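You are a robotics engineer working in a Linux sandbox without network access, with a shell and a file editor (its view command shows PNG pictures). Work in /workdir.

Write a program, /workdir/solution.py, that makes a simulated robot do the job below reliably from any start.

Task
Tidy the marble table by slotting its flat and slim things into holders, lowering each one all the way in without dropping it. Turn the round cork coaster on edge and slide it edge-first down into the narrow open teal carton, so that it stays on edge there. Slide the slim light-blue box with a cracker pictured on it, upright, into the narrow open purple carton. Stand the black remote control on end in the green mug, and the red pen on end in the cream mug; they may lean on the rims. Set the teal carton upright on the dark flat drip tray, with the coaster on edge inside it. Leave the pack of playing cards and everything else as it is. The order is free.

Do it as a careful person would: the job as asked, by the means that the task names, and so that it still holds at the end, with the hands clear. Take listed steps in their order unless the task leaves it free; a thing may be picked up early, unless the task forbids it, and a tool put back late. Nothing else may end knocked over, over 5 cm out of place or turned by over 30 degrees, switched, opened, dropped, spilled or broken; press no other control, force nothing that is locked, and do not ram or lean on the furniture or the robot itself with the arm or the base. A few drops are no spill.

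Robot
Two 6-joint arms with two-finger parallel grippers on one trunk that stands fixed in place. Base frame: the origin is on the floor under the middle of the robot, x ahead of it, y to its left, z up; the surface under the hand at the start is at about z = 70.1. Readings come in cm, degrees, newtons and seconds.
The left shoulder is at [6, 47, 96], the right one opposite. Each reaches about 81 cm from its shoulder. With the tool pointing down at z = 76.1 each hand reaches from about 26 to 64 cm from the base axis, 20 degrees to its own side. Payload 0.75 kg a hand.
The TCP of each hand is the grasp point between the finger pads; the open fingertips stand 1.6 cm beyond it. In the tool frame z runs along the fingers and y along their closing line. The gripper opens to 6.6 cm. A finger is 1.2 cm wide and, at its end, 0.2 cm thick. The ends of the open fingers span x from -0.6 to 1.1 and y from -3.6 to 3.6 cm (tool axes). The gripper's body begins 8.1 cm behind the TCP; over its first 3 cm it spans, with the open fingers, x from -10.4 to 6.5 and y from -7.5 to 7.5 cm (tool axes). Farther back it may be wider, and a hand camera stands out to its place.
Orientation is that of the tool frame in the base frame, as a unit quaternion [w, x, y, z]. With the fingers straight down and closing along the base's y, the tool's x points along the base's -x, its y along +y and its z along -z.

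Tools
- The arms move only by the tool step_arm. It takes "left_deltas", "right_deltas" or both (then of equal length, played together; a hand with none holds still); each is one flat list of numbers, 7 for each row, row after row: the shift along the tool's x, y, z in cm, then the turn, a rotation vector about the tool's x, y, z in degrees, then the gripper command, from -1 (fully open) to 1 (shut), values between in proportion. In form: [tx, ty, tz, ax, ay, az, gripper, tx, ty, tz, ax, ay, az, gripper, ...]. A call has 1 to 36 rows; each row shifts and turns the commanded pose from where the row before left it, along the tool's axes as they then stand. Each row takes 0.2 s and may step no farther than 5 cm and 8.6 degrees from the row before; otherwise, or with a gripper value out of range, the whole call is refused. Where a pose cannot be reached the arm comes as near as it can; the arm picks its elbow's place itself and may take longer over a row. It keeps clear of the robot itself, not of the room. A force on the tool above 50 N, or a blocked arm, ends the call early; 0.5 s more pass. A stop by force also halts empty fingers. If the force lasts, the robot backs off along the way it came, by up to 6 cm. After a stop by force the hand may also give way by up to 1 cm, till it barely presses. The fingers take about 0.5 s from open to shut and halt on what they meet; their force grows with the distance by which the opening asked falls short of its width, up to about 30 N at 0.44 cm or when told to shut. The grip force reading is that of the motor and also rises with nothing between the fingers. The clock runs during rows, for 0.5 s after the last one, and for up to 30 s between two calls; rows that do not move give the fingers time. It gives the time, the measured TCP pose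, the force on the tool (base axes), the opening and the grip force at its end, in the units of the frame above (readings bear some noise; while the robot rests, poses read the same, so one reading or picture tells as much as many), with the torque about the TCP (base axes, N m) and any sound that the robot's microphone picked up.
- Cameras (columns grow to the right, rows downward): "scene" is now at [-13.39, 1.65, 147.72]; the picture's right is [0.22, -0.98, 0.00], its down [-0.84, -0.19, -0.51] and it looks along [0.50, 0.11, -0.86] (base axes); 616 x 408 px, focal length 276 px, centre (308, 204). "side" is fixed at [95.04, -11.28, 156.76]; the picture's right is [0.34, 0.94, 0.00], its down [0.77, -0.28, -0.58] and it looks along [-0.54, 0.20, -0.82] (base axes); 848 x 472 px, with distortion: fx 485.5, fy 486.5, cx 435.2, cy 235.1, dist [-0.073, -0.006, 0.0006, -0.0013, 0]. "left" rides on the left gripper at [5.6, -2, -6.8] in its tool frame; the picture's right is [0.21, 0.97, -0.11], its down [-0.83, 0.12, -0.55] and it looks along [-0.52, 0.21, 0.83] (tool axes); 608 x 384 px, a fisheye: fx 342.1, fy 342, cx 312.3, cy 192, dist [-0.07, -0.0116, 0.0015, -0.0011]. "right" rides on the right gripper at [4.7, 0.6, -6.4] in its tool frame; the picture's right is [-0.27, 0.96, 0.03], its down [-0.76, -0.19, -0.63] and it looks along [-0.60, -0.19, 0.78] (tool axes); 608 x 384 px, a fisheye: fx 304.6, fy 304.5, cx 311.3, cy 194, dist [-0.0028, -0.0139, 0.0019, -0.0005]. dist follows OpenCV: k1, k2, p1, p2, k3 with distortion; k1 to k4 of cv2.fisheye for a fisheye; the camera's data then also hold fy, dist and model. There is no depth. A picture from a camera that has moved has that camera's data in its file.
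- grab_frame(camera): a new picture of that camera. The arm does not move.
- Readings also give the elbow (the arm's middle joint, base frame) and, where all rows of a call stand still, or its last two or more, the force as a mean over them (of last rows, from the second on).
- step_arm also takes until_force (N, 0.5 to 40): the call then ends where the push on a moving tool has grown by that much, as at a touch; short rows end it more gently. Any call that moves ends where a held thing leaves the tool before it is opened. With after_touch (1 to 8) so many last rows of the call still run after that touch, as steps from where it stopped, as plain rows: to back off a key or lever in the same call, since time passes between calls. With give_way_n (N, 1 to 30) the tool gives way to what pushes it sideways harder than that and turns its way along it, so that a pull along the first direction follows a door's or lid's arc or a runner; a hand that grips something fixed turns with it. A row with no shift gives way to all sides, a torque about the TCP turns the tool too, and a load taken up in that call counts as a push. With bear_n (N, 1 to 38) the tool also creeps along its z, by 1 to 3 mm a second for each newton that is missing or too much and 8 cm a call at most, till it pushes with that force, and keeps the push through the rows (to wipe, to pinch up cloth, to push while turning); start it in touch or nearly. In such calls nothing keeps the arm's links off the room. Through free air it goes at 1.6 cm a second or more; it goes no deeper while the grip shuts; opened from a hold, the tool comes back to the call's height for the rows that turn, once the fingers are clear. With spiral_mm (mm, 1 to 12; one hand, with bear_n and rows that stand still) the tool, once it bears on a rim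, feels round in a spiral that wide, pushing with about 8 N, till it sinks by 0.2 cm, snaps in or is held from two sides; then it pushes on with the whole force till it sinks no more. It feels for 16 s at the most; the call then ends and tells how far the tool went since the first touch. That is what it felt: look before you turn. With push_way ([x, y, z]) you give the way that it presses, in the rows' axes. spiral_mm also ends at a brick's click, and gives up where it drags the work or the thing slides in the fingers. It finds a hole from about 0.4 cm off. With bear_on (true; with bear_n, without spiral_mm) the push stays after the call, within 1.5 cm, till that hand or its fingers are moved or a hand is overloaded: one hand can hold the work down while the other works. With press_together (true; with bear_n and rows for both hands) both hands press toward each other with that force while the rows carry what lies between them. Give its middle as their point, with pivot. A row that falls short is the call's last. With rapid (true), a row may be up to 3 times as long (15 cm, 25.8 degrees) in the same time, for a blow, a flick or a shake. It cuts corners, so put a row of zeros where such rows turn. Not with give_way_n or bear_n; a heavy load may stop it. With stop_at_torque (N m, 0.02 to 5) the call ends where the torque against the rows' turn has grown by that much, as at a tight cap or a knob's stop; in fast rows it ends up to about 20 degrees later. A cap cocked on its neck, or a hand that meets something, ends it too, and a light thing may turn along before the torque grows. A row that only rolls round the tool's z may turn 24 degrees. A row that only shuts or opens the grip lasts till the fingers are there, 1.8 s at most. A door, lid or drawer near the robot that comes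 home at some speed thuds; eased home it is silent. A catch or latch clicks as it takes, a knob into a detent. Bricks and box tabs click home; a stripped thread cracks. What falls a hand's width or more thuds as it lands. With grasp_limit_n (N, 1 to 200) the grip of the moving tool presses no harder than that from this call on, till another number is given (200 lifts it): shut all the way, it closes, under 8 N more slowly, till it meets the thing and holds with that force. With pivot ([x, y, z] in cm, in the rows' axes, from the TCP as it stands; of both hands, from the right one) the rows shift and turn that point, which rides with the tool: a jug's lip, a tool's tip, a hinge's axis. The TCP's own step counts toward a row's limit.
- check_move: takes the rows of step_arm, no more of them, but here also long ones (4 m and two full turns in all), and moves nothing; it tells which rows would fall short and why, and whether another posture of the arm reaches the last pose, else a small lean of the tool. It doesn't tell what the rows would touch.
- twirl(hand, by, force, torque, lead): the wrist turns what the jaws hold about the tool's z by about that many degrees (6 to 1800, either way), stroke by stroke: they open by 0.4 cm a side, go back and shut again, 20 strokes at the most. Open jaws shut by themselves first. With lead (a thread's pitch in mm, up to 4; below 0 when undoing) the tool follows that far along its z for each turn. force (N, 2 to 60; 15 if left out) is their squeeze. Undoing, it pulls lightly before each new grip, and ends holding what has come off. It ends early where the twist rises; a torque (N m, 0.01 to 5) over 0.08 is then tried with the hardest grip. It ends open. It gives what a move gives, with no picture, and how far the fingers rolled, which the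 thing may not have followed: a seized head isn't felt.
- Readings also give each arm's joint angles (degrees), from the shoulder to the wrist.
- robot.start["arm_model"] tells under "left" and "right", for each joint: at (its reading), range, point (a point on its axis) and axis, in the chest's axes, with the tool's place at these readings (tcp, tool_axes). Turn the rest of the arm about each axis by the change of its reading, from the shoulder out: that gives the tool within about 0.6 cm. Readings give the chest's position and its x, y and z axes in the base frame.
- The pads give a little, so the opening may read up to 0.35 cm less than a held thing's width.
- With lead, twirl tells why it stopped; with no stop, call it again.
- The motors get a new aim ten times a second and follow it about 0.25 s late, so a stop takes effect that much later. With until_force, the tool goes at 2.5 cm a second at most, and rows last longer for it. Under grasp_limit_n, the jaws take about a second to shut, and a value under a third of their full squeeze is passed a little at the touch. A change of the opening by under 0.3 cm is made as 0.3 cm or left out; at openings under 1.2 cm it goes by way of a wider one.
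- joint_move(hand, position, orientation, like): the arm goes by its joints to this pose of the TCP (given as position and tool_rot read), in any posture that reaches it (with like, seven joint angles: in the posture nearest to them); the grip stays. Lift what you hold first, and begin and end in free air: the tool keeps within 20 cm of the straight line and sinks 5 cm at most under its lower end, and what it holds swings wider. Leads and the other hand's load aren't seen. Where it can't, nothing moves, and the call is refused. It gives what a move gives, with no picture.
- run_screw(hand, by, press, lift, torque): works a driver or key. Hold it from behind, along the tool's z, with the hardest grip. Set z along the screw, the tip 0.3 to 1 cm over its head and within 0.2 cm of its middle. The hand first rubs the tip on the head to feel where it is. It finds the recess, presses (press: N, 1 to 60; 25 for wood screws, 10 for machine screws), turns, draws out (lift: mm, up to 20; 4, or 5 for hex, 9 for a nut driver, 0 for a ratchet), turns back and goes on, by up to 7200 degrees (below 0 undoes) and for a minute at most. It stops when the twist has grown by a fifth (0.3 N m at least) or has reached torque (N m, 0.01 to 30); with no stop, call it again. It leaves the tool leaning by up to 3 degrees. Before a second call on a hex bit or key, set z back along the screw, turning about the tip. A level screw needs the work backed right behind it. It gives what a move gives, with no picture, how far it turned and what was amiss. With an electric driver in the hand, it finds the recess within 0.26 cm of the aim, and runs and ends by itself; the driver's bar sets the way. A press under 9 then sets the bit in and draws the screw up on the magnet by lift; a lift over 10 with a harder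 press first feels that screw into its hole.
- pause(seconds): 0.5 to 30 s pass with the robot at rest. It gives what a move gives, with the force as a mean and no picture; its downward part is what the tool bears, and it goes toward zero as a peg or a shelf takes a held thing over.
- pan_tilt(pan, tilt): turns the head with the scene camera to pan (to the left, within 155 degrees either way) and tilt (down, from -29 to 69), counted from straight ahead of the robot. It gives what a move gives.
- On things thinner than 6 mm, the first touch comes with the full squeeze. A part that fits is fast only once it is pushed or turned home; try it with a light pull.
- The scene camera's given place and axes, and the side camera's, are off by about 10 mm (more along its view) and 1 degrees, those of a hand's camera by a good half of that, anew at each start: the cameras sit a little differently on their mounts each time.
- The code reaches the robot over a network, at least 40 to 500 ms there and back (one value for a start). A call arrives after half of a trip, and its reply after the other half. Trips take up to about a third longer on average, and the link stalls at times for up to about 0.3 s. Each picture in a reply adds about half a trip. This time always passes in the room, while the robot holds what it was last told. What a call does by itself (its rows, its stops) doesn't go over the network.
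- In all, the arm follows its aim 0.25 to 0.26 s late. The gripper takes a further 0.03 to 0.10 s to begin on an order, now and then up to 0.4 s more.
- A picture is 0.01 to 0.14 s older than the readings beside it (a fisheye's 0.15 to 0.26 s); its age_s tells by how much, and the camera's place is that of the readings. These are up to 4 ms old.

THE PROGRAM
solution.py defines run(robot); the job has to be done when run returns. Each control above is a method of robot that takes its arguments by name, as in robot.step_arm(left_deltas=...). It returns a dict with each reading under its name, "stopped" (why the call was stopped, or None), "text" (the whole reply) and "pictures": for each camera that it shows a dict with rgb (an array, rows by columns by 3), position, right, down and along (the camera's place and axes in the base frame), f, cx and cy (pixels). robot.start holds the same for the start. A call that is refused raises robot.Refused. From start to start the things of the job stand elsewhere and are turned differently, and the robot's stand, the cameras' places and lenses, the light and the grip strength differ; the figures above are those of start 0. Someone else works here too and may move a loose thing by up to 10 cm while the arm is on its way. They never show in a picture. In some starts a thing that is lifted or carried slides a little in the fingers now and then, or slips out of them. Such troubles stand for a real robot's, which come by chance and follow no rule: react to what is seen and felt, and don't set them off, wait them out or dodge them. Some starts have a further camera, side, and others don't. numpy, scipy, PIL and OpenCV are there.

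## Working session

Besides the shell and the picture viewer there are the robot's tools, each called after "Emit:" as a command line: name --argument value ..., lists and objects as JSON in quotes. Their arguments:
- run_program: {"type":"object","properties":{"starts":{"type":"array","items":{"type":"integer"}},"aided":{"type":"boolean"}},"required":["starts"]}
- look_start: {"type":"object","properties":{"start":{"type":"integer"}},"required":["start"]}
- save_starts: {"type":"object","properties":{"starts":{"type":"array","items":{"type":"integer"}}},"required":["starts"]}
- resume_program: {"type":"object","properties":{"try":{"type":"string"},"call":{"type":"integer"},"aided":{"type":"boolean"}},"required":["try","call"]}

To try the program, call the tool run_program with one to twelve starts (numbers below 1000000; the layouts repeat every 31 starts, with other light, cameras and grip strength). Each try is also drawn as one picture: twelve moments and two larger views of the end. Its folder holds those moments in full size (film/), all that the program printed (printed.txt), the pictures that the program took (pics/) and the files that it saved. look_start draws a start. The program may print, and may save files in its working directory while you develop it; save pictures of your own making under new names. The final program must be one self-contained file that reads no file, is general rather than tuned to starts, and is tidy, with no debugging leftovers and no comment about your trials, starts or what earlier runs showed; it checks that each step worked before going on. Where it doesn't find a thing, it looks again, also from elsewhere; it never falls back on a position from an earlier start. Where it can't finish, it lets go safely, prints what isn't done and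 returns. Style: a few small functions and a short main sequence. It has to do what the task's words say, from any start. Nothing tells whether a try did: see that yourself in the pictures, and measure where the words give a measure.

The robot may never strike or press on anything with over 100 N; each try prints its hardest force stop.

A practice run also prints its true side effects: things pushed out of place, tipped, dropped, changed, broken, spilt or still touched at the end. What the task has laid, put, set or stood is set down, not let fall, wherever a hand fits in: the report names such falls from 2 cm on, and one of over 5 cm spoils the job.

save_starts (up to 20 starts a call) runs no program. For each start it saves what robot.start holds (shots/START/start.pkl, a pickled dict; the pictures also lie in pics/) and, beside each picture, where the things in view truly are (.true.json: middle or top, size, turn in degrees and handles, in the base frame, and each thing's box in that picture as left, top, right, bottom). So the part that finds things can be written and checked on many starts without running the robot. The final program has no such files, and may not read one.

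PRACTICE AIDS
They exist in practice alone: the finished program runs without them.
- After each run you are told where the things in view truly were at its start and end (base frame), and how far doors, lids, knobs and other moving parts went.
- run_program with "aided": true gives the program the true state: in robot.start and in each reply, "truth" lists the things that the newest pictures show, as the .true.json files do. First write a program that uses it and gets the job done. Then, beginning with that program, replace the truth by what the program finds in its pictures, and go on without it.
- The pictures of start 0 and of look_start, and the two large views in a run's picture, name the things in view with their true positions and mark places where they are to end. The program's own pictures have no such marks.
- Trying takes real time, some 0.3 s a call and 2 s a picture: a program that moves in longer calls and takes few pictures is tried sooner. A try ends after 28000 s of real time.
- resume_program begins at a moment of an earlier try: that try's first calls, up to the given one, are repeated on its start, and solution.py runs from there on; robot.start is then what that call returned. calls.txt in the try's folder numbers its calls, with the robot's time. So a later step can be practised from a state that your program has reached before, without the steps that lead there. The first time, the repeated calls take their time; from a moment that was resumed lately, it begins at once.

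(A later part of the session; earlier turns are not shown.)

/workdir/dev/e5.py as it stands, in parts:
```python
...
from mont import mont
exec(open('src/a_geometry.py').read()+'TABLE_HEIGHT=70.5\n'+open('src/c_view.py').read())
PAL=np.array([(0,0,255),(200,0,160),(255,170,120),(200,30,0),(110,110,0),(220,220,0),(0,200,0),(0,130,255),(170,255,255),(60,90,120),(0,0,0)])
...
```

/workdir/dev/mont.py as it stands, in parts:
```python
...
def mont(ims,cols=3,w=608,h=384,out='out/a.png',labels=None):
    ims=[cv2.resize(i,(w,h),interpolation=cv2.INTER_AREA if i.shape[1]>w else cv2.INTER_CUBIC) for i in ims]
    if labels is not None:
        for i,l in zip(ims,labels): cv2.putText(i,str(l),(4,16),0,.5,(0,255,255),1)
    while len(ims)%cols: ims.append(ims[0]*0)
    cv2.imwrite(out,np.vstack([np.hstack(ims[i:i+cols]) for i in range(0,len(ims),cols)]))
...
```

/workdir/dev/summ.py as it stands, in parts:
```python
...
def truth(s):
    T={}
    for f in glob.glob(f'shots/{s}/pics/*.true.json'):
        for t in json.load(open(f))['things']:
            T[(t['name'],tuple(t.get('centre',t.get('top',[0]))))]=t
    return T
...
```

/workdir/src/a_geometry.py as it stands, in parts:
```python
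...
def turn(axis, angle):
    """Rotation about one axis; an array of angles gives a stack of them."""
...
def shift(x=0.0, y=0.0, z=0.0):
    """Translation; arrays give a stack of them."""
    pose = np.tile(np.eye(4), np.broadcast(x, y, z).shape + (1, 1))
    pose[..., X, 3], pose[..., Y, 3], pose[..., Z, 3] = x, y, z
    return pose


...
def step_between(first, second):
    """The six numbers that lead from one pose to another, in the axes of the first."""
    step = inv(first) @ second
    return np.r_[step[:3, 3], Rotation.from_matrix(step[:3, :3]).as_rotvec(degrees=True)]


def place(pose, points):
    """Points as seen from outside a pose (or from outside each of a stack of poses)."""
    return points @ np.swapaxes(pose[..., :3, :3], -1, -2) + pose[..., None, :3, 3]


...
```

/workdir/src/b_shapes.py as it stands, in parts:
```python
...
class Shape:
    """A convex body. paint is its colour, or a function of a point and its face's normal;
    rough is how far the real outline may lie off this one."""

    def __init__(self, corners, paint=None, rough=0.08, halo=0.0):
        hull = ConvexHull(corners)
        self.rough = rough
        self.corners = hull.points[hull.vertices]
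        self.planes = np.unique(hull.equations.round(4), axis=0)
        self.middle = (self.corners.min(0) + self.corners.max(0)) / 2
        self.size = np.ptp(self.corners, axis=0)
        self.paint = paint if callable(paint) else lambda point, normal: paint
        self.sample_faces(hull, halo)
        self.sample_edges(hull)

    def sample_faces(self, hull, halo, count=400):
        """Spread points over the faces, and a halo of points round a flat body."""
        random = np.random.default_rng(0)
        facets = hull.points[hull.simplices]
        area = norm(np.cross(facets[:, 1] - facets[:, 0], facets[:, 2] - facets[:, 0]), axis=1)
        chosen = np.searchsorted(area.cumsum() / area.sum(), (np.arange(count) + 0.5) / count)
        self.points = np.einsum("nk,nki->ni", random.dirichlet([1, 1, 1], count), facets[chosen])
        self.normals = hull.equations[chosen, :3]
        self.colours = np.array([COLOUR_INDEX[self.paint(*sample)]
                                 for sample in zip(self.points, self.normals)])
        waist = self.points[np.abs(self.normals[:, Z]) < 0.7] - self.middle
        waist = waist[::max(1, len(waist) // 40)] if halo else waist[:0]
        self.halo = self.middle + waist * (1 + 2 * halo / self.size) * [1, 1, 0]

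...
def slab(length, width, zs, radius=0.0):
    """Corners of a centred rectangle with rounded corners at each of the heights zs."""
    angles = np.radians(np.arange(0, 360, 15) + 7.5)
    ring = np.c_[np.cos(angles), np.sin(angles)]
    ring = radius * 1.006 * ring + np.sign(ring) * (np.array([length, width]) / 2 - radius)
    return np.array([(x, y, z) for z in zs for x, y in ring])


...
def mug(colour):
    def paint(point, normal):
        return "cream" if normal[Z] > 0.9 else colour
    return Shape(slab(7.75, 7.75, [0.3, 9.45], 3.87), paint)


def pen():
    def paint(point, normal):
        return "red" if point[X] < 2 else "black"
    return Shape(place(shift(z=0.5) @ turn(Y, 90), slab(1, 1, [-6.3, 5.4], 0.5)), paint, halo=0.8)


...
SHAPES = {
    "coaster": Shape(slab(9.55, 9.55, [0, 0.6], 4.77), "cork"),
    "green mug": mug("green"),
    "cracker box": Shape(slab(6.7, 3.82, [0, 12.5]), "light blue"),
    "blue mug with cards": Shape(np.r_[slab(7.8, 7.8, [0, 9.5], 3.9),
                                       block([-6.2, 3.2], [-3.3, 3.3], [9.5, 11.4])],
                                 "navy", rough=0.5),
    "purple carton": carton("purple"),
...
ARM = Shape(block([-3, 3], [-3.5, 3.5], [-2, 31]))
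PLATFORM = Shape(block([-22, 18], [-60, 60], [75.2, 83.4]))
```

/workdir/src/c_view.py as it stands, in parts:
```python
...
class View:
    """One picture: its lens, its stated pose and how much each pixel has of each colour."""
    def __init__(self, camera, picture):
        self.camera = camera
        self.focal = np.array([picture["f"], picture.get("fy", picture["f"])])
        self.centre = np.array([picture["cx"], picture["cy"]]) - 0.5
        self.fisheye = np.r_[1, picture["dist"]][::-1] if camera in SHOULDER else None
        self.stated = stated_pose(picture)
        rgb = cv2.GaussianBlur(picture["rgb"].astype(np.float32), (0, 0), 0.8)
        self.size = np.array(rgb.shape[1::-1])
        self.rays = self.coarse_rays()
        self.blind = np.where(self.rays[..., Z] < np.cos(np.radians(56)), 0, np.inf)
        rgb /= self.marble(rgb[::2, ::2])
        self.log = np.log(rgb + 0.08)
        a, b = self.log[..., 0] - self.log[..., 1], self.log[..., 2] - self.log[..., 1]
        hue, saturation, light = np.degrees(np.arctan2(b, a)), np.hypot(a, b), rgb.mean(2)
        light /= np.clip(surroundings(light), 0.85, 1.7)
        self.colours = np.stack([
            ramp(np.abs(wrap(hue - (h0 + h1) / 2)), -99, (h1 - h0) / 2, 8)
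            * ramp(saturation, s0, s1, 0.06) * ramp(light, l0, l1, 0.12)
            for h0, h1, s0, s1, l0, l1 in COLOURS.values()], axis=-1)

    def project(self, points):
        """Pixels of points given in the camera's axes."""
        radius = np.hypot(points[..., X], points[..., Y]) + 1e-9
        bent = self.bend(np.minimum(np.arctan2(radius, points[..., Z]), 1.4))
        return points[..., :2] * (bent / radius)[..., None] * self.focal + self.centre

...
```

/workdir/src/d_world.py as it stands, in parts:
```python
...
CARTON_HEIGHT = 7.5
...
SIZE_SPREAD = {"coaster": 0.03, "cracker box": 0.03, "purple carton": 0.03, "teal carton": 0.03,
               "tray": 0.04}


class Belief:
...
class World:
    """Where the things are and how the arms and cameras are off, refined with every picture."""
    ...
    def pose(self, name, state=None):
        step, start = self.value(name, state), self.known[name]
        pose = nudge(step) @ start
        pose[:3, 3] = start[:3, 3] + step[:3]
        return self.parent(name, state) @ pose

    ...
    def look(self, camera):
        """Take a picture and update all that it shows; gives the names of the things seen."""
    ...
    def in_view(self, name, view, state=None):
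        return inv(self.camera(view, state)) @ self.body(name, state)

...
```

```bash
cd /workdir && cat dev/lib.py dev/mont.py dev/xlib.py dev/x1.py dev/e6.py
```

```text
import sys,pickle,glob,json,time; sys.path.insert(0,'/workdir/dev')
from mont import mont
TABLE_HEIGHT=70.5
for f in sorted(glob.glob('/workdir/src/*.py')): exec(compile(open(f).read(),f,'exec'))
np.set_printoptions(precision=2,suppress=True,linewidth=200)
def true_poses(things):
    "name -> (pose with origin at foot, scale)"
    out={};mugs=[]
    for t in things:
        n=t['name']
        if n=='mug':
            if 'top' in t: p=np.array(t['top'])-[0,0,.7]
            else: p=np.r_[np.array(t['centre'][:2])-1.8*turn(Z,t['yaw'])[:2,0],t['foot_top_z'][0]]
            if all(norm(p-m)>2 for m in mugs): mugs.append(p)
        M={'remote control':('remote',90,1),'pen':('pen',0,None),'coaster':('coaster',0,0),'cracker box':('cracker box',90,2),'peppermint tea box':('teal carton',0,0),'berry tea box':('purple carton',0,0),'drip tray':('tray',0,0),'pack of cards':('cards',90,1)}
        if n in M:
            k,a,i=M[n];nom={'remote':17.5,'coaster':9.6,'cracker box':12.5,'teal carton':13.45,'purple carton':13.45,'tray':24.9,'cards':9.3}
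            out[k]=(shift(*t['centre'][:2],t['centre'][2]-t['size'][2]/2)@turn(Z,t['yaw']+a),1 if i is None else t['size'][i]/nom[k])
    if 'cards' in out and len(mugs)==3:
        c=out['cards'][0][:3,3];mugs.sort(key=lambda m:norm((m-c)[:2]));o=sorted(mugs[1:],key=lambda m:m[0]+m[1])
        for k,m in (('blue mug',mugs[0]),('green mug',o[0]),('cream mug',o[1])): out[k]=(shift(*m),1)
    return out
def layout(s):
    from summ import truth
    th=[]
    for k in (s%31,s%31+31):
        if k<40: th+=list(truth(k).values())
    return th
def sc(s): return np.diag([s,s,s,1.])
import sys,pickle,cv2,numpy as np
def mont(ims,cols=3,w=608,h=384,out='out/a.png',labels=None):
    ims=[cv2.resize(i,(w,h),interpolation=cv2.INTER_AREA if i.shape[1]>w else cv2.INTER_CUBIC) for i in ims]
    if labels is not None:
        for i,l in zip(ims,labels): cv2.putText(i,str(l),(4,16),0,.5,(0,255,255),1)
    while len(ims)%cols: ims.append(ims[0]*0)
    cv2.imwrite(out,np.vstack([np.hstack(ims[i:i+cols]) for i in range(0,len(ims),cols)]))
if __name__=='__main__':
    L=pickle.load(open(sys.argv[1]+'/log.pkl','rb'))
    idx=eval(sys.argv[2]) if len(sys.argv)>2 else range(len(L))
    cols=int(sys.argv[3]) if len(sys.argv)>3 else 3
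    mont([L[i][1]['pictures'][L[i][0]]['rgb'][...,::-1].copy() for i in idx],cols,labels=idx)
import numpy as np, pickle, time, cv2
from scipy.spatial.transform import Rotation as Rot
np.set_printoptions(precision=2,suppress=True,linewidth=200)
def rot(ax,a): return Rot.from_euler(ax,a,degrees=True).as_matrix()
def quat(q): return Rot.from_quat([q[1],q[2],q[3],q[0]]).as_matrix()
def tool(az,tilt,roll=0):
    "az: heading, tilt: from straight down toward heading"
    return rot('z',az)@rot('y',180-tilt)@rot('z',roll)
LOG=[]
class X:
    def __init__(s,robot,h):
        s.r=robot;s.h=h;s.last=robot.start;s.p=np.array(s.last[h+'_position']);s.R=quat(s.last[h+'_tool_rot']);s.g=-1
    def rows(s,p,R,v=3.,w=7.):
        d=np.asarray(p,float)-s.p; rv=Rot.from_matrix(s.R.T@R).as_rotvec(degrees=True)
        n=max(1,int(np.ceil(max(np.linalg.norm(d)/v,np.linalg.norm(rv)/w)))); out=[]
        for i in range(n):
            Ri=s.R@Rot.from_rotvec(rv*i/n,degrees=True).as_matrix()
            out+=[list(Ri.T@d/n)+list(rv/n)+[s.g]]
        s.p=np.array(p,float);s.R=R
        return out
    def go(s,p=None,R=None,v=3.,w=7.,sync=False,still=0,**kw):
        if p is None:p=s.p
        if R is None:R=s.R
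        if sync: s.p=np.array(s.last[s.h+'_position']);s.R=quat(s.last[s.h+'_tool_rot'])
        rows=s.rows(p,R,v,w)+[[0]*6+[s.g]]*still
        for i in range(0,len(rows),36):
            s.last=s.r.step_arm(**{s.h+'_deltas':[float(x) for r in rows[i:i+36] for x in r]},**kw)
        s.show();return s.last
    def show(s):
        l=s.last;h=s.h
        print(h[0],'t',l['time_s'],'cmd',s.p,'err',np.array(l[h+'_position'])-s.p,Rot.from_matrix(quat(l[h+'_tool_rot'])@s.R.T).as_rotvec(degrees=True).round(1),'F',l[h+'_force'],'w',l[h+'_width'],l[h+'_grip_force'],l['stopped'] or '')
    def snap(s,*cams):
        for c in cams or [s.h]:
            r=s.r.grab_frame(camera=c); LOG.append((c,r,s.last))
        return r
def save(): pickle.dump(LOG,open('log.pkl','wb'))
def find(r,name): return [t for t in r['truth'] if t['name']==name]
SH={'left':np.array([6.,47,96]),'right':np.array([6.,-47,96])}
def joints(l,h):
    q=np.array(l[h+'_joint angles'])[[0,1,3,4,5,6]]
    return q*([-1,1,1,-1,1,-1] if h=='left' else 1)
def fk(h,q):
    A=rot('z',q[0]);e=SH[h]+A@rot('y',q[1]+11.31)[:,2]*30.594;B=A@rot('y',q[1]+q[2]);w=e+B[:,2]*30
    R=B@rot('z',q[3])@rot('y',q[4])@rot('z',q[5]);return w+R[:,2]*20,R
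def ik(h,p,R):
    w=np.asarray(p)-20*R[:,2]-SH[h];r=np.hypot(*w[:2]);d=np.linalg.norm(w)
    if d>60.5:return []
    q0=np.degrees(np.arctan2(w[1],w[0]));b=np.degrees(np.arctan2(r,w[2]))
    a1=np.degrees(np.arccos((30.594**2+d*d-900)/(2*30.594*d)));a2=np.degrees(np.arccos((900+d*d-30.594**2)/(60*d)))
    q1=b-a1-11.31;q2=b+a2-q1
    e=Rot.from_matrix((rot('z',q0)@rot('y',q1+q2)).T@R).as_euler('ZYZ',degrees=True)
    wrap=lambda a:(a+180)%360-180
    return [np.array([q0,q1,q2,*e]),np.array([q0,q1,q2,wrap(e[0]+180),-e[1],wrap(e[2]+180)])]
def jgo(s,p,R,br=0,step=6):
    q0=min(ik(s.h,s.p,s.R),key=lambda q:np.abs(q-joints(s.last,s.h)).sum());q1=ik(s.h,p,R)[br]
    n=int(np.abs(q1-q0).sum()/step/1.3)+1;rows=[]
    for i in range(1,n+1): rows+=s.rows(*fk(s.h,q0+(q1-q0)*i/n),4.9,8.5)
    for i in range(0,len(rows),36):
        s.last=s.r.step_arm(**{s.h+'_deltas':[float(x) for r in rows[i:i+36] for x in r]})
    s.show()
def tr(s,*names):
    r=s.snap(s.h,'side')
    for n in names:
        for t in find(r,n): print('     ',n,t['centre'],t['yaw'],t['tilt'],t['foot_top_z'],'in tool',quat(s.last[s.h+'_tool_rot']).T@(np.array(t['centre'])-s.last[s.h+'_position']))
def W(w): return 1-w/3.3
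def run(robot):
    rng=np.random.default_rng(int(robot.start['left_position'][0]*100))
    A={'left':X(robot,'left'),'right':X(robot,'right')};D=[]
    y0=find(robot.start,'berry tea box')[0]['centre'][1]
    for h,o,sg in (('left','right',1),('right','left',-1)):
        a=A[h];jgo(A[o],[30,-sg*55,105],tool(0,0))
        n=0
        while n<14:
            p=np.array([rng.uniform(28,55),y0+rng.uniform(-35,5)-(15 if sg<0 else 0),rng.uniform(93,101)])
            T=tool(rng.uniform(-180,180),rng.uniform(0,65),rng.uniform(-180,180))
            S=ik(h,p,T)
            if not S:continue
            q=S[0];c=p+T@[5,0,-6.5];d=T@[-.3,0,.95]
            hit=c+d*(73-c[2])/d[2]
            if not(abs(q[3])<160 and 15<q[4]<115 and abs(q[5])<160 and q[1]<62 and q[2]>40 and d[2]<-.4 and 36<hit[0]<52 and -40<hit[1]-y0<3): continue
            q0=joints(a.last,h)
            if min(fk(h,q0+(q-q0)*t)[0][2] for t in np.linspace(0,1,15))<90: continue
            n+=1
            for k in range(4):
                if k: q=q+rng.uniform(-1,1,6)*[2,2,2,4,4,4]*(1 if k<3 else .4)
                jgo(a,*fk(h,q));D.append((h,q,a.last))
                if k<2:a.snap()
    a.snap('scene');save();pickle.dump(D,open('joints.pkl','wb'))
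X.show=lambda s:None
exec(open('/workdir/dev/lib.py').read())
from scipy.optimize import least_squares
rng=np.random.default_rng(0)
def fitcam(c,p,l,TP):
    v=View(c,p);T=read_pose(l,c);C=v.stated.copy();w=l[c+'_width']
    fing=np.min([depth_map(v,S[sg],inv(C)@T@shift(y=sg*w/2)) for sg in(-1,1) for S in (FINGERS,KNUCKLES)],0)
    fing=cv2.erode(fing,np.ones((15,15),np.uint8))
    P={k:a@sc(b) for k,(a,b) in TP.items()}
    def covers(C):
        D={k:depth_map(v,SHAPES[k],inv(C)@P[k]) for k in P};pl=depth_map(v,PLATFORM,inv(C))
        return {k:np.min([fing,pl]+[D[j] for j in D if j!=k],0) for k in P}
    free=np.minimum(fing,depth_map(v,PLATFORM,inv(C)))
    best=np.zeros((1,6))
    for s in (1,.5,.25,.12):
        cand=np.r_[best,(best[:,None]+rng.normal(size=(len(best),120//len(best),6))*[.4,.4,.4,3,3,3]*s).reshape(-1,6)]
        Ci=inv(np.array([C@nudge(d) for d in cand]))
        sco=sum(likeness(v,SHAPES[k],Ci@P[k],free)[0] for k in P if k not in('blue mug',))
        best=cand[np.argsort(-sco)[:5]]
    d=best[0];cov=covers(C@nudge(d))
    for reach in (10,5,3,3):
        E={k:find_edges(v,SHAPES[k],inv(C@nudge(d))@P[k],cov[k],reach) for k in P if k not in('cards','blue mug','tray')};E={k:e for k,e in E.items() if e}
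        def res(d):
            Ci=inv(C@nudge(d));return np.concatenate([((v.project(place(Ci@P[k],e[0]))-e[1])*e[2]).sum(1)*e[3] for k,e in E.items()]+[d*[1,1,1,.2,.2,.2]])
        so=least_squares(res,d,loss='cauchy');d=so.x
    sig=np.sqrt(np.diag(inv(so.jac.T@so.jac)))
    E={k:find_edges(v,SHAPES[k],inv(C@nudge(d))@P[k],cov[k],7) for k in P}
    return v,C@nudge(d),{k:e for k,e in E.items() if e},sig,P
def draw(p,v,C,E,P,z=2):
    im=cv2.resize(p['rgb'][...,::-1],None,fx=z,fy=z)
    for k,e in E.items():
        for u,f,w in zip(v.project(place(inv(C)@P[k],e[0])),e[1],e[3]):
            cv2.circle(im,tuple(((u+.5)*z).astype(int)),1,(0,255,255),-1)
            if w>0: cv2.circle(im,tuple(((f+.5)*z).astype(int)),1,(0,0,255),-1)
    return im
if __name__=='__main__':
  for s in map(int,sys.argv[1:]):
    L=pickle.load(open(f'runs/006_start{s}/log.pkl','rb'));TP=true_poses(layout(s)+sum([r['truth'] for c,r,l in L],[]));out=[];ims=[]
    for i,(c,r,l) in enumerate(L):
        if c=='scene':continue
        v,C,E,sig,P=fitcam(c,r['pictures'][c],l,TP);out.append((i,c,C,v.stated,E,sig,P))
        if i%10==0: ims.append(draw(r['pictures'][c],v,C,E,P))
    pickle.dump(out,open(f'out/fit{s}.pkl','wb'));mont(ims,2,912,576,out=f'out/fit{s}.png')
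```

View /workdir/runs/005_start0/film.png

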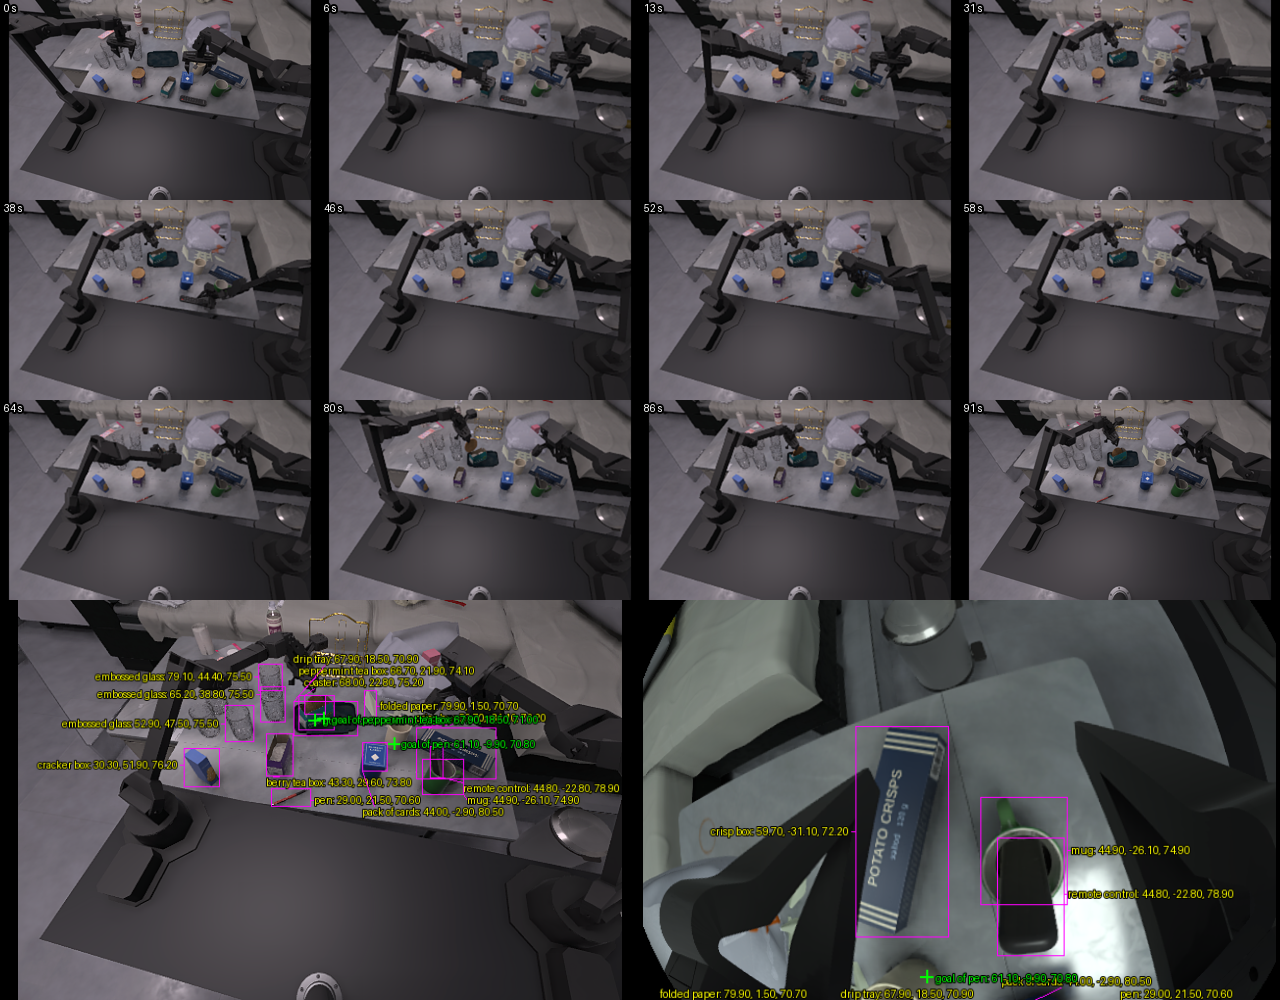

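```bash
cd /workdir && cat dev/summ.py && python3 - <<'E'
import sys; sys.path.insert(0,'dev')
import pickle, cv2
from mont import mont
ims=[]
for s in (0,5,13,22):
    st=pickle.load(open(f'shots/{s}/start.pkl','rb'))
    ims+= [st['pictures'][c]['rgb'][...,::-1].copy() for c in ('scene','left','right')]
mont(ims,3,labels=[f'{s}{c}' for s in (0,5,13,22) for c in 'slr'])
print(st.keys()); print({k:v for k,v in st['pictures']['scene'].items() if k!='rgb'})
E
```

```text
import pickle,json,glob,sys
def truth(s):
    T={}
    for f in glob.glob(f'shots/{s}/pics/*.true.json'):
        for t in json.load(open(f))['things']:
            T[(t['name'],tuple(t.get('centre',t.get('top',[0]))))]=t
    return T
if __name__=='__main__':
  names=set()
  for s in range(40): names|={k[0] for k in truth(s)}
  print(names)
  for n in ['berry tea box','peppermint tea box','cracker box','drip tray','pen','remote control']:
    print(n)
    for s in range(33):
        for k,t in truth(s).items():
            if k[0]==n: print('  ',s,t['centre'],t['size'],t['yaw'],t['tilt'] or '',end=';')
    print()
dict_keys(['stopped', 'text', 'time_s', 'left_position', 'left_tool_rot', 'left_force', 'left_moment', 'left_width', 'left_grip_force', 'left_joint angles', 'left_elbow', 'right_position', 'right_tool_rot', 'right_force', 'right_moment', 'right_width', 'right_grip_force', 'right_joint angles', 'right_elbow', 'chest position', 'chest axes', 'head pan, tilt', 'pictures', 'arm_model'])
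{'position': array([-12.37,   1.2 , 148.73]), 'right': array([ 0.1413, -0.99  ,  0.    ]), 'down': array([-0.7821, -0.1116, -0.613 ]), 'along': array([ 0.6069,  0.0866, -0.7901]), 'f': 302.0, 'cx': 308.0, 'cy': 204.0, 'age_s': 0.038}
```

View /workdir/out/a.png

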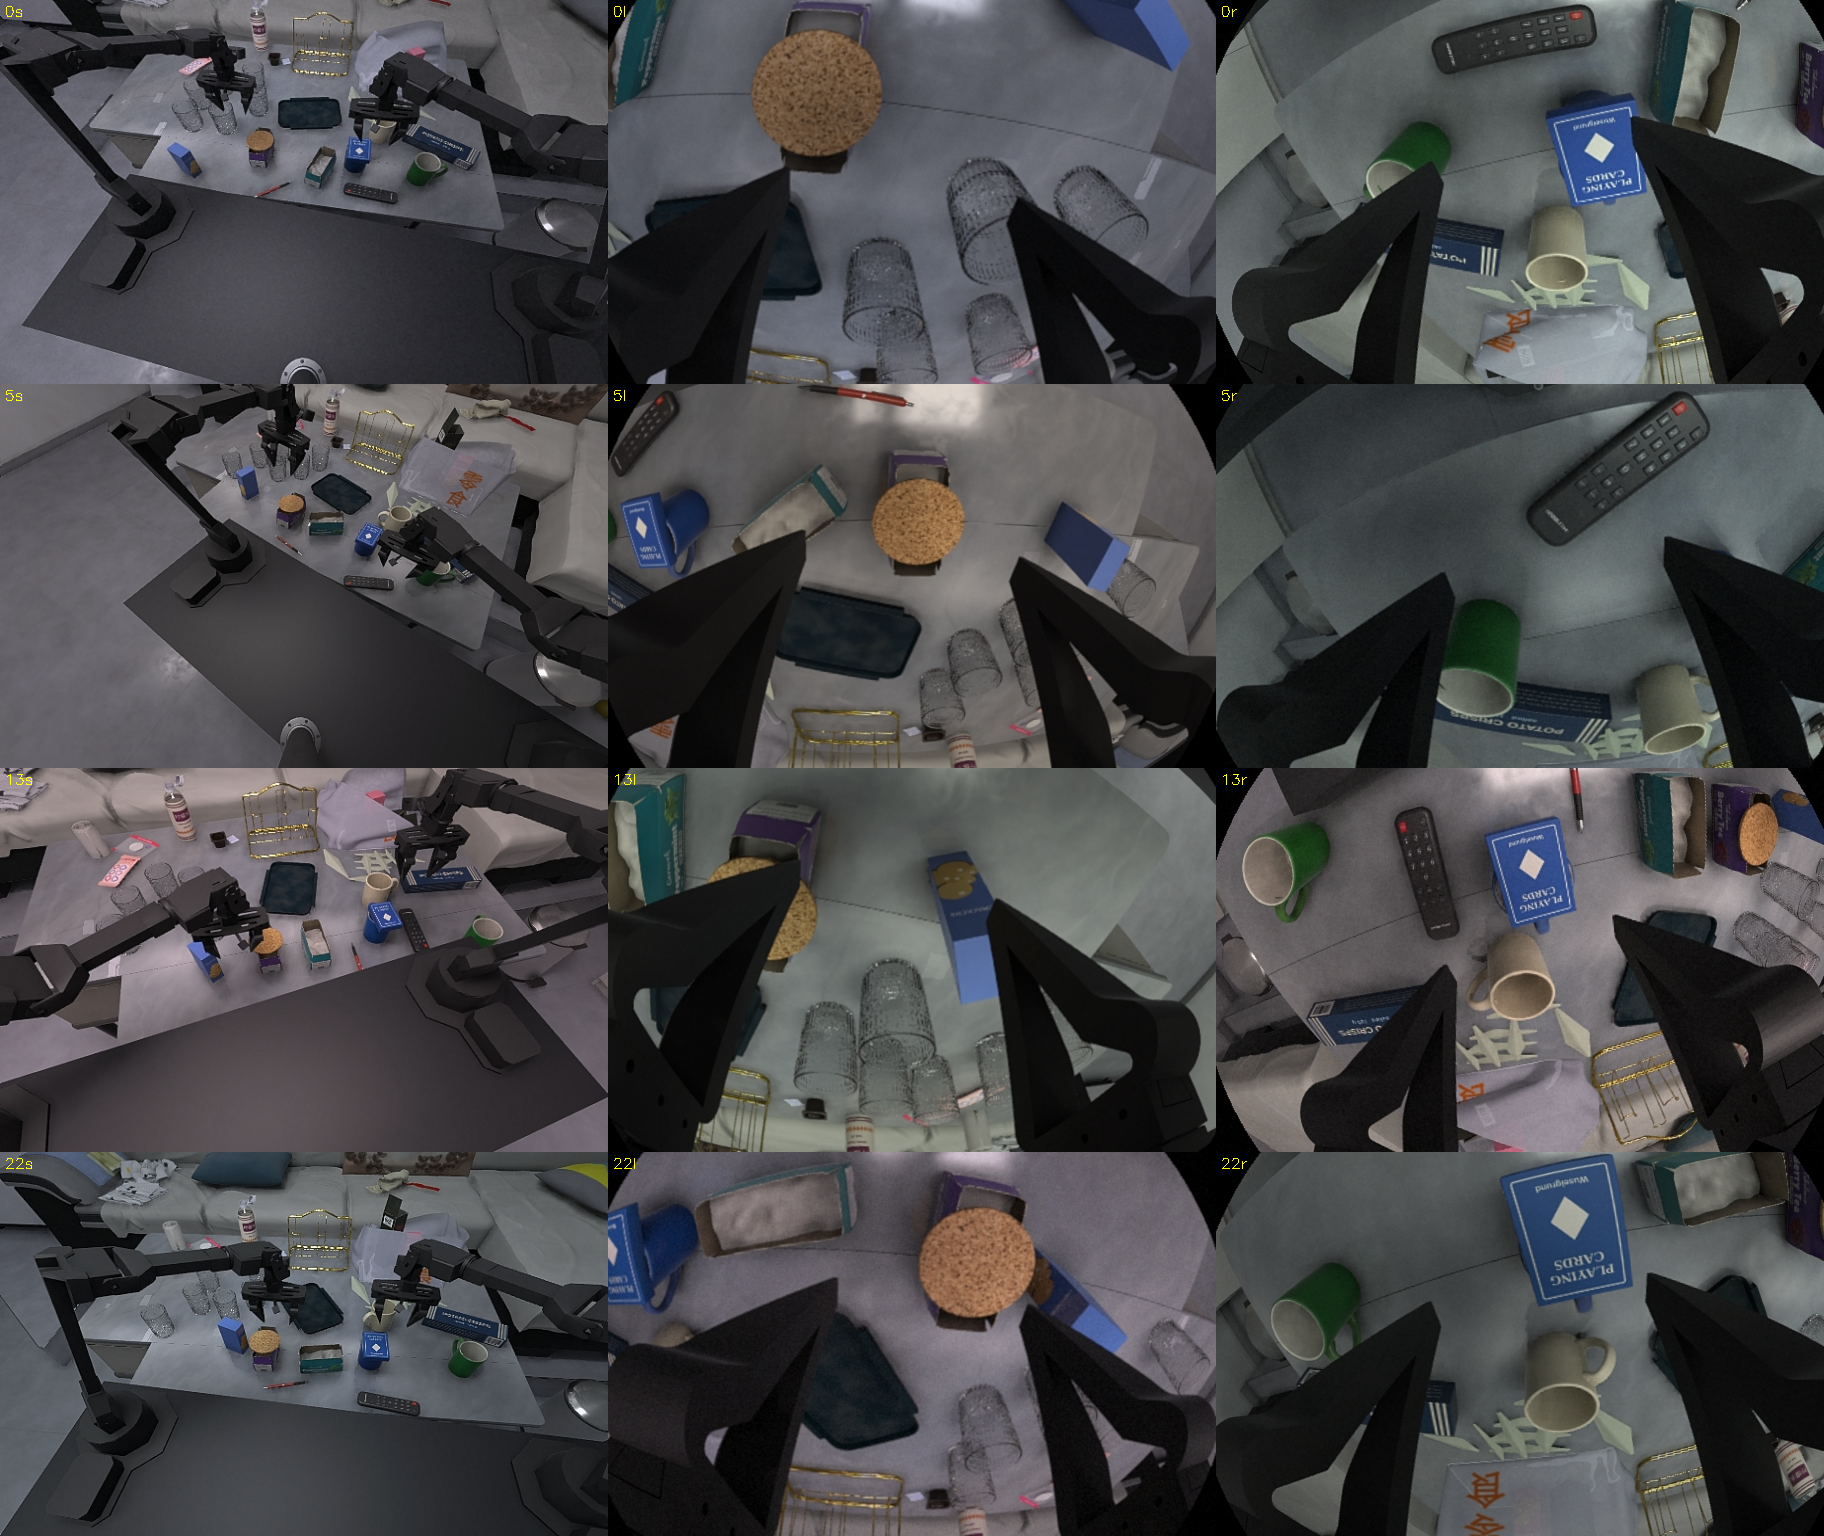

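```bash
cd /workdir && python3 - <<'E'
import re
p='src/b_shapes.py'; s=open(p).read()
s=s.replace('''    rough is how far the real outline may lie off this one."""

    def __init__(self, corners, paint=None, rough=0.08, halo=0.0):
        hull = ConvexHull(corners)
        self.rough = rough
''','''    rough is how far the real outline may lie off this one; headings are the turns worth trying."""

    def __init__(self, corners, paint=None, rough=0.08, halo=0.0, headings=range(0, 180, 20)):
        hull = ConvexHull(corners)
        self.rough, self.headings = rough, headings
''')
s=s.replace('''        waist = self.points[np.abs''','''        self.main_colour = np.bincount(self.colours[self.colours >= 0], minlength=1).argmax()
        waist = self.points[np.abs''')
s=s.replace('''3.87), paint)''','''3.87), paint, headings=[0])''')
s=s.replace('''    return Shape(place(shift(z=0.5) @ turn(Y, 90), slab(1, 1, [-6.3, 5.4], 0.5)), paint, halo=0.8)''','''    barrel = place(shift(z=0.5) @ turn(Y, 90), slab(1, 1, [-6.3, 5.4], 0.5))
    return Shape(barrel, paint, halo=0.8, headings=range(0, 360, 8))''')
s=s.replace('''4.77), "cork"),''','''4.77), "cork", headings=[0]),''')
s=s.replace('''"navy", rough=0.5),''','''"navy", rough=0.5, headings=range(0, 360, 45)),''')
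s=s.replace('''PLATFORM =''','''FOOT = Shape(np.r_[slab(19, 19, [-12.6, -5], 9.5), slab(10, 10, [2], 5)])
PLATFORM =''')
open(p,'w').write(s)
p='src/c_view.py'; s=open(p).read()
s=s.replace("np.radians(56)","np.radians(62)")
open(p,'w').write(s)
p='src/d_world.py'; s=open(p).read()
s=s.replace('''               "tray": 0.04}
''','''               "tray": 0.04}
RESTS = {"coaster": [shift(z=CARTON_HEIGHT)]}
''')
open(p,'w').write(s)
E
cat > dev/lib.py <<'E'
import sys,pickle,glob,json,time; sys.path.insert(0,'/workdir/dev')
from mont import mont
for f in sorted(glob.glob('/workdir/src/*.py')): exec(compile(open(f).read(),f,'exec'))
exec(open('/workdir/dev/truth.py').read())
def layout(s):
    from summ import truth
    th=[]
    for k in [s]*(s<40)+[s%31,s%31+31]:
        if k<40: th=list(truth(k).values())+th
    return th
class Fake:
    def __init__(s,start): s.start=start; s.cur=start
    def grab_frame(s,camera): return s.cur
E
cat > dev/truth.py <<'E'
np.set_printoptions(precision=2,suppress=True,linewidth=200)
def true_poses(things):
    "name -> (pose with origin at foot, scale)"
    out={};mugs=[]
    for t in things:
        n=t['name']
        if n=='mug':
            if 'top' in t: continue
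            p=np.r_[np.array(t['centre'][:2])-1.8*turn(Z,t['yaw'])[:2,0],t['foot_top_z'][0],t['yaw']]
            mugs=[m for m in mugs if norm((p-m)[:2])>5]+[p]
        M={'remote control':('remote',90,1),'pen':('pen',0,None),'coaster':('coaster',0,0),'cracker box':('cracker box',90,2),'peppermint tea box':('teal carton',0,0),'berry tea box':('purple carton',0,0),'drip tray':('tray',0,0),'pack of cards':('cards',90,1)}
        if n in M:
            k,a,i=M[n];nom={'remote':17.5,'coaster':9.6,'cracker box':12.5,'teal carton':13.45,'purple carton':13.45,'tray':24.9,'cards':9.3}
            out[k]=(shift(*t['centre'][:2],t['centre'][2]-t['size'][2]/2)@turn(Z,t['yaw']+a),1 if i is None else t['size'][i]/nom[k])
    if 'cards' in out and len(mugs)==3:
        c=out['cards'][0][:3,3];mugs.sort(key=lambda m:norm(m[:2]-c[:2]));o=sorted(mugs[1:],key=lambda m:m[0]+m[1])
        for k,m in (('blue mug with cards',mugs[0]),('green mug',o[0]),('cream mug',o[1])): out[k]=(shift(*m[:3])@turn(Z,m[3]),1)
    out.pop('cards',None)
    return out
def sc(s): return np.diag([s,s,s,1.])
def overlay(w,camera,pic,seen=(),z=1.5):
    v=View(camera,pic);im=cv2.resize(pic['rgb'][...,::-1],None,fx=z,fy=z)
    for n in w.known:
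        P=w.in_view(n,v);pts,ways,own,other,_,_=SHAPES[n].edges;sight=pts-inv(P)[:3,3]
        use=((own*sight).sum(1)<0)&(((other*sight).sum(1)>0)|((own*other).sum(1)<.5))
        q=place(P,pts[use]);q=q[q[:,2]>0]
        for u in v.project(q): cv2.circle(im,tuple(np.clip((u+.5)*z,-9,9999).astype(int).tolist()),1,(0,255,255) if n in seen else (255,0,255) if n in w.lost else (0,0,255),-1)
    return im
def align(w,TP):
    "rigid motion that takes the estimated layout onto the true one (about z)"
    N=[n for n in w.known if n in TP and n not in('tray','blue mug with cards','pen') and n not in w.held]
    A=np.array([w.pose(n)[:3,3] for n in N]);B=np.array([TP[n][0][:3,3] for n in N]);k=norm(A-B,axis=1)<7;A,B=A[k],B[k]
    a,b=A-A.mean(0),B-B.mean(0);ang=np.degrees(np.arctan2((a[:,0]*b[:,1]-a[:,1]*b[:,0]).sum(),(a[:,:2]*b[:,:2]).sum()))
    return shift(*B.mean(0))@turn(Z,ang)@shift(*-A.mean(0))
def errors(w,TP):
    G=align(w,TP);o=[]
    for n in SHAPES:
        if n not in w.known: o.append(f'{n[:5]} MISSING');continue
        if n not in TP: continue
        P=G@w.pose(n);d=P[:3,3]-TP[n][0][:3,3];a=(step_between(TP[n][0],P)[5]+90)%180-90
        o.append(f'{n[:5]} {norm(d):.1f}'+(f'/{a:.0f}' if len(SHAPES[n].headings)>1 and 'blue' not in n else '')+('!!' if norm(d)>2 else ''))
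    return ' '.join(o)
E
cat > dev/w1.py <<'E'
exec(open('/workdir/dev/lib.py').read())
ims=[];S=eval(sys.argv[1]);cams=sys.argv[2].split(',')
for s in S:
    st=pickle.load(open(f'shots/{s}/start.pkl','rb'));w=World(Fake(st));TP=true_poses(layout(s))
    for c in cams:
        t=time.time();seen=w.look(c);print(s,c[0],f'{time.time()-t:.1f}s',len(seen),errors(w,TP))
        ims.append(overlay(w,c,st['pictures'][c],seen))
mont(ims[:12],3,labels=[s for s in S for c in cams])
E
export OMP_NUM_THREADS=1; python3 dev/w1.py "range(40)" scene
```

```text
0 s 0.7s 8 coast 0.1 crack 0.5/-1 purpl 0.6/1 teal  MISSING cream MISSING remot 0.7/-1 pen 0.4/2 tray 0.5/0
1 s 0.6s 7 coast 0.4 green 0.7 crack 0.2/1 blue  MISSING purpl 0.4/0 teal  MISSING cream MISSING remot 0.3/-0 pen 0.8/1 tray 0.7/0
2 s 0.6s 6 coast 0.1 crack 0.2/-2 blue  MISSING purpl 0.1/1 teal  MISSING cream MISSING remot 53.8/35!! pen MISSING tray 0.4/-0
3 s 0.6s 7 coast 0.6 green 1.2 crack 1.3/-62 blue  MISSING purpl MISSING teal  0.5/-1 cream MISSING remot 57.9/-4!! pen 0.4/0 tray 0.7/0
4 s 0.5s 6 coast 0.4 green MISSING crack 0.4/30 blue  1.7 purpl 0.5/4 teal  0.3/3 cream MISSING remot MISSING pen MISSING tray 1.4/3
5 s 0.5s 6 coast 0.2 green MISSING crack 0.4/-4 blue  0.8 purpl MISSING teal  0.3/0 cream MISSING remot MISSING pen 19.8/-50!! tray 0.2/1
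6 s 0.6s 8 coast 0.8 green 1.6 crack 4.0/-68!! blue  0.7 purpl 1.0/2 teal  0.2/-0 cream MISSING remot 62.2/-23!! pen MISSING tray 1.4/0
7 s 0.6s 8 coast 0.4 green 1.3 crack 1.2/-60 blue  MISSING purpl 0.6/1 teal  0.2/-1 cream MISSING remot 0.8/0 pen 0.6/1 tray 0.1/0
8 s 0.6s 6 coast 0.2 green 0.5 crack 0.6/56 blue  MISSING purpl MISSING teal  0.2/2 cream MISSING remot MISSING pen 0.7/0 tray 0.2/-0
9 s 0.7s 9 coast 0.1 crack 0.3/-4 purpl 0.6/1 teal  0.1/1 cream MISSING remot 0.6/0 pen 0.4/-0 tray 0.1/0
10 s 0.6s 7 coast 0.1 crack 0.1/9 blue  MISSING purpl 0.4/3 teal  MISSING cream MISSING remot 0.2/-0 pen 0.4/-1 tray 0.3/-0
11 s 0.6s 8 coast 0.2 crack 0.2/1 purpl 0.1/2 teal  0.3/-0 cream MISSING remot MISSING pen 0.7/-0 tray 0.6/-0
12 s 0.7s 6 coast 0.4 green 0.9 crack 0.5/-0 blue  0.6 purpl MISSING teal  MISSING cream MISSING remot 89.4/5!! pen MISSING tray 0.6/-0
13 s 0.5s 5 coast MISSING green MISSING crack MISSING blue  0.5 purpl MISSING teal  MISSING cream 0.4 remot 0.4/1 pen 1.7/1 tray 1.7/2
14 s 0.6s 8 coast 0.5 green 1.8 crack 1.6/-27 blue  0.6 purpl 0.7/2 teal  MISSING cream 1.0 remot MISSING pen 0.9/-0 tray 0.4/0
15 s 0.6s 8 coast 0.5 green 0.9 crack MISSING blue  0.4 purpl 0.5/1 teal  0.1/0 cream 0.3 remot MISSING pen 0.6/-1 tray 0.1/-1
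16 s 0.6s 8 coast 0.1 crack 0.1/0 purpl MISSING teal  MISSING remot 61.5/62!! pen 1.2/-1 tray 0.7/-1
17 s 0.6s 9 coast 0.7 green 1.8 crack 1.9/-68 blue  1.2 purpl 0.3/3 teal  0.3/-1 cream MISSING remot 59.8/-1!! pen 1.3/1 tray 0.3/2
18 s 0.5s 7 coast 0.3 crack 0.4/-40 blue  MISSING purpl 0.2/1 teal  MISSING cream MISSING remot 53.3/0!! pen 0.6/1 tray 1.0/1
19 s 0.6s 8 coast 0.9 green 1.2 crack 1.8/-63 blue  0.9 purpl 0.5/2 teal  MISSING cream 0.3 remot MISSING pen 0.6/3 tray 0.7/2
20 s 0.5s 7 coast 0.3 green 0.4 crack 1.0/-40 blue  MISSING purpl 0.1/2 teal  MISSING cream MISSING remot 0.6/0 pen 1.0/1 tray 0.5/0
21 s 0.6s 8 coast 0.4 green 0.4 crack 57.3/41!! blue  0.3 purpl 0.1/-2 teal  0.2/1 cream MISSING remot MISSING pen 0.2/0 tray 0.1/0
22 s 0.6s 8 coast 0.1 green 0.8 crack 0.1/-1 blue  0.4 purpl 0.4/1 teal  0.4/-0 cream MISSING remot MISSING pen 0.1/0 tray 0.2/-1
23 s 0.5s 8 coast 0.4 green 0.8 crack 0.2/1 blue  0.4 purpl 0.5/2 teal  0.1/0 cream MISSING remot 66.4/5!! pen MISSING tray 0.3/-0
24 s 0.6s 7 coast 0.3 crack 0.2/3 blue  MISSING purpl MISSING teal  0.3/0 cream MISSING remot 64.4/-3!! pen 0.7/3 tray 0.2/0
25 s 0.6s 7 coast 0.3 crack 0.9/-36 blue  MISSING purpl 0.2/4 teal  0.6/0 cream MISSING remot MISSING pen 1.4/3 tray 0.7/2
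26 s 0.5s 7 coast MISSING green 1.0 crack 1.0/1 blue  0.7 purpl MISSING teal  0.2/0 cream MISSING remot 0.3/-0 pen 0.6/-2 tray 0.6/-0
27 s 0.6s 8 coast 1.2 green 1.7 crack 3.2/-34!! blue  0.9 purpl MISSING teal  0.9/-0 cream MISSING remot 1.0/2 pen 1.3/1 tray 0.8/2
28 s 0.6s 8 coast 0.4 green 0.8 crack 0.3/-3 blue  0.9 purpl MISSING teal  0.4/0 cream MISSING remot 0.2/0 pen 0.1/-0 tray 0.2/0
29 s 0.6s 8 coast 0.6 crack 1.1/-0 purpl MISSING teal  0.4/-1 cream MISSING remot 1.3/0 pen 0.3/-1 tray 0.9/0
30 s 0.5s 6 coast MISSING green 0.4 crack MISSING blue  0.6 purpl MISSING teal  0.3/1 cream MISSING remot 0.1/0 pen 0.4/-0 tray 0.2/-0
31 s 0.6s 6 coast 0.2 crack 0.4/-1 blue  MISSING purpl MISSING teal  MISSING cream MISSING remot 0.5/-0 pen 0.3/3 tray 0.5/0
32 s 0.5s 6 coast 0.3 green 0.7 crack 0.3/2 blue  MISSING purpl 0.4/-0 teal  MISSING cream MISSING remot 0.2/-0 pen MISSING tray 0.3/-0
33 s 0.6s 6 coast 0.1 crack 0.1/-1 purpl MISSING teal  MISSING cream MISSING remot 57.4/16!! pen MISSING tray 0.1/0
34 s 0.6s 10 coast 0.4 green 0.2 crack 0.6/-57 blue  0.4 purpl 0.1/3 teal  0.5/-1 cream 0.3 remot 60.8/-90!! pen 0.5/-0 tray 0.6/-0
35 s 0.6s 9 coast 1.4 green 1.8 crack 4.1/66!! blue  1.0 purpl MISSING teal  1.5/1 cream 0.7 remot 55.2/-23!! pen 2.3/1!! tray 0.5/2
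36 s 0.6s 8 coast 0.2 green 0.4 crack 0.2/-2 blue  MISSING purpl 0.5/0 teal  0.3/0 cream MISSING remot 79.0/-21!! pen 0.7/-1 tray 0.4/1
37 s 0.5s 8 coast 0.6 green 1.2 crack 6.3/-73!! blue  0.6 purpl 0.7/1 teal  0.1/-0 cream MISSING remot 51.9/-23!! pen MISSING tray 1.0/0
38 s 0.6s 8 coast 0.7 green 0.5 crack 0.4/-57 blue  0.6 purpl MISSING teal  0.2/-2 cream MISSING remot 0.2/-1 pen 0.4/-1 tray 0.5/-0
39 s 0.6s 6 coast 0.2 green 0.1 crack 47.4/10!! blue  MISSING purpl MISSING teal  0.2/1 cream MISSING remot MISSING pen 0.4/-1 tray 0.1/-1
```

```bash
cd /workdir && export OMP_NUM_THREADS=1; sed -i 's/^mont(ims\[:12\],3,/mont(ims[:6],2,924,612,/' dev/w1.py; python3 dev/w1.py "[2,3,6,17,21,37]" scene >/dev/null
```

```text
(no output)
```

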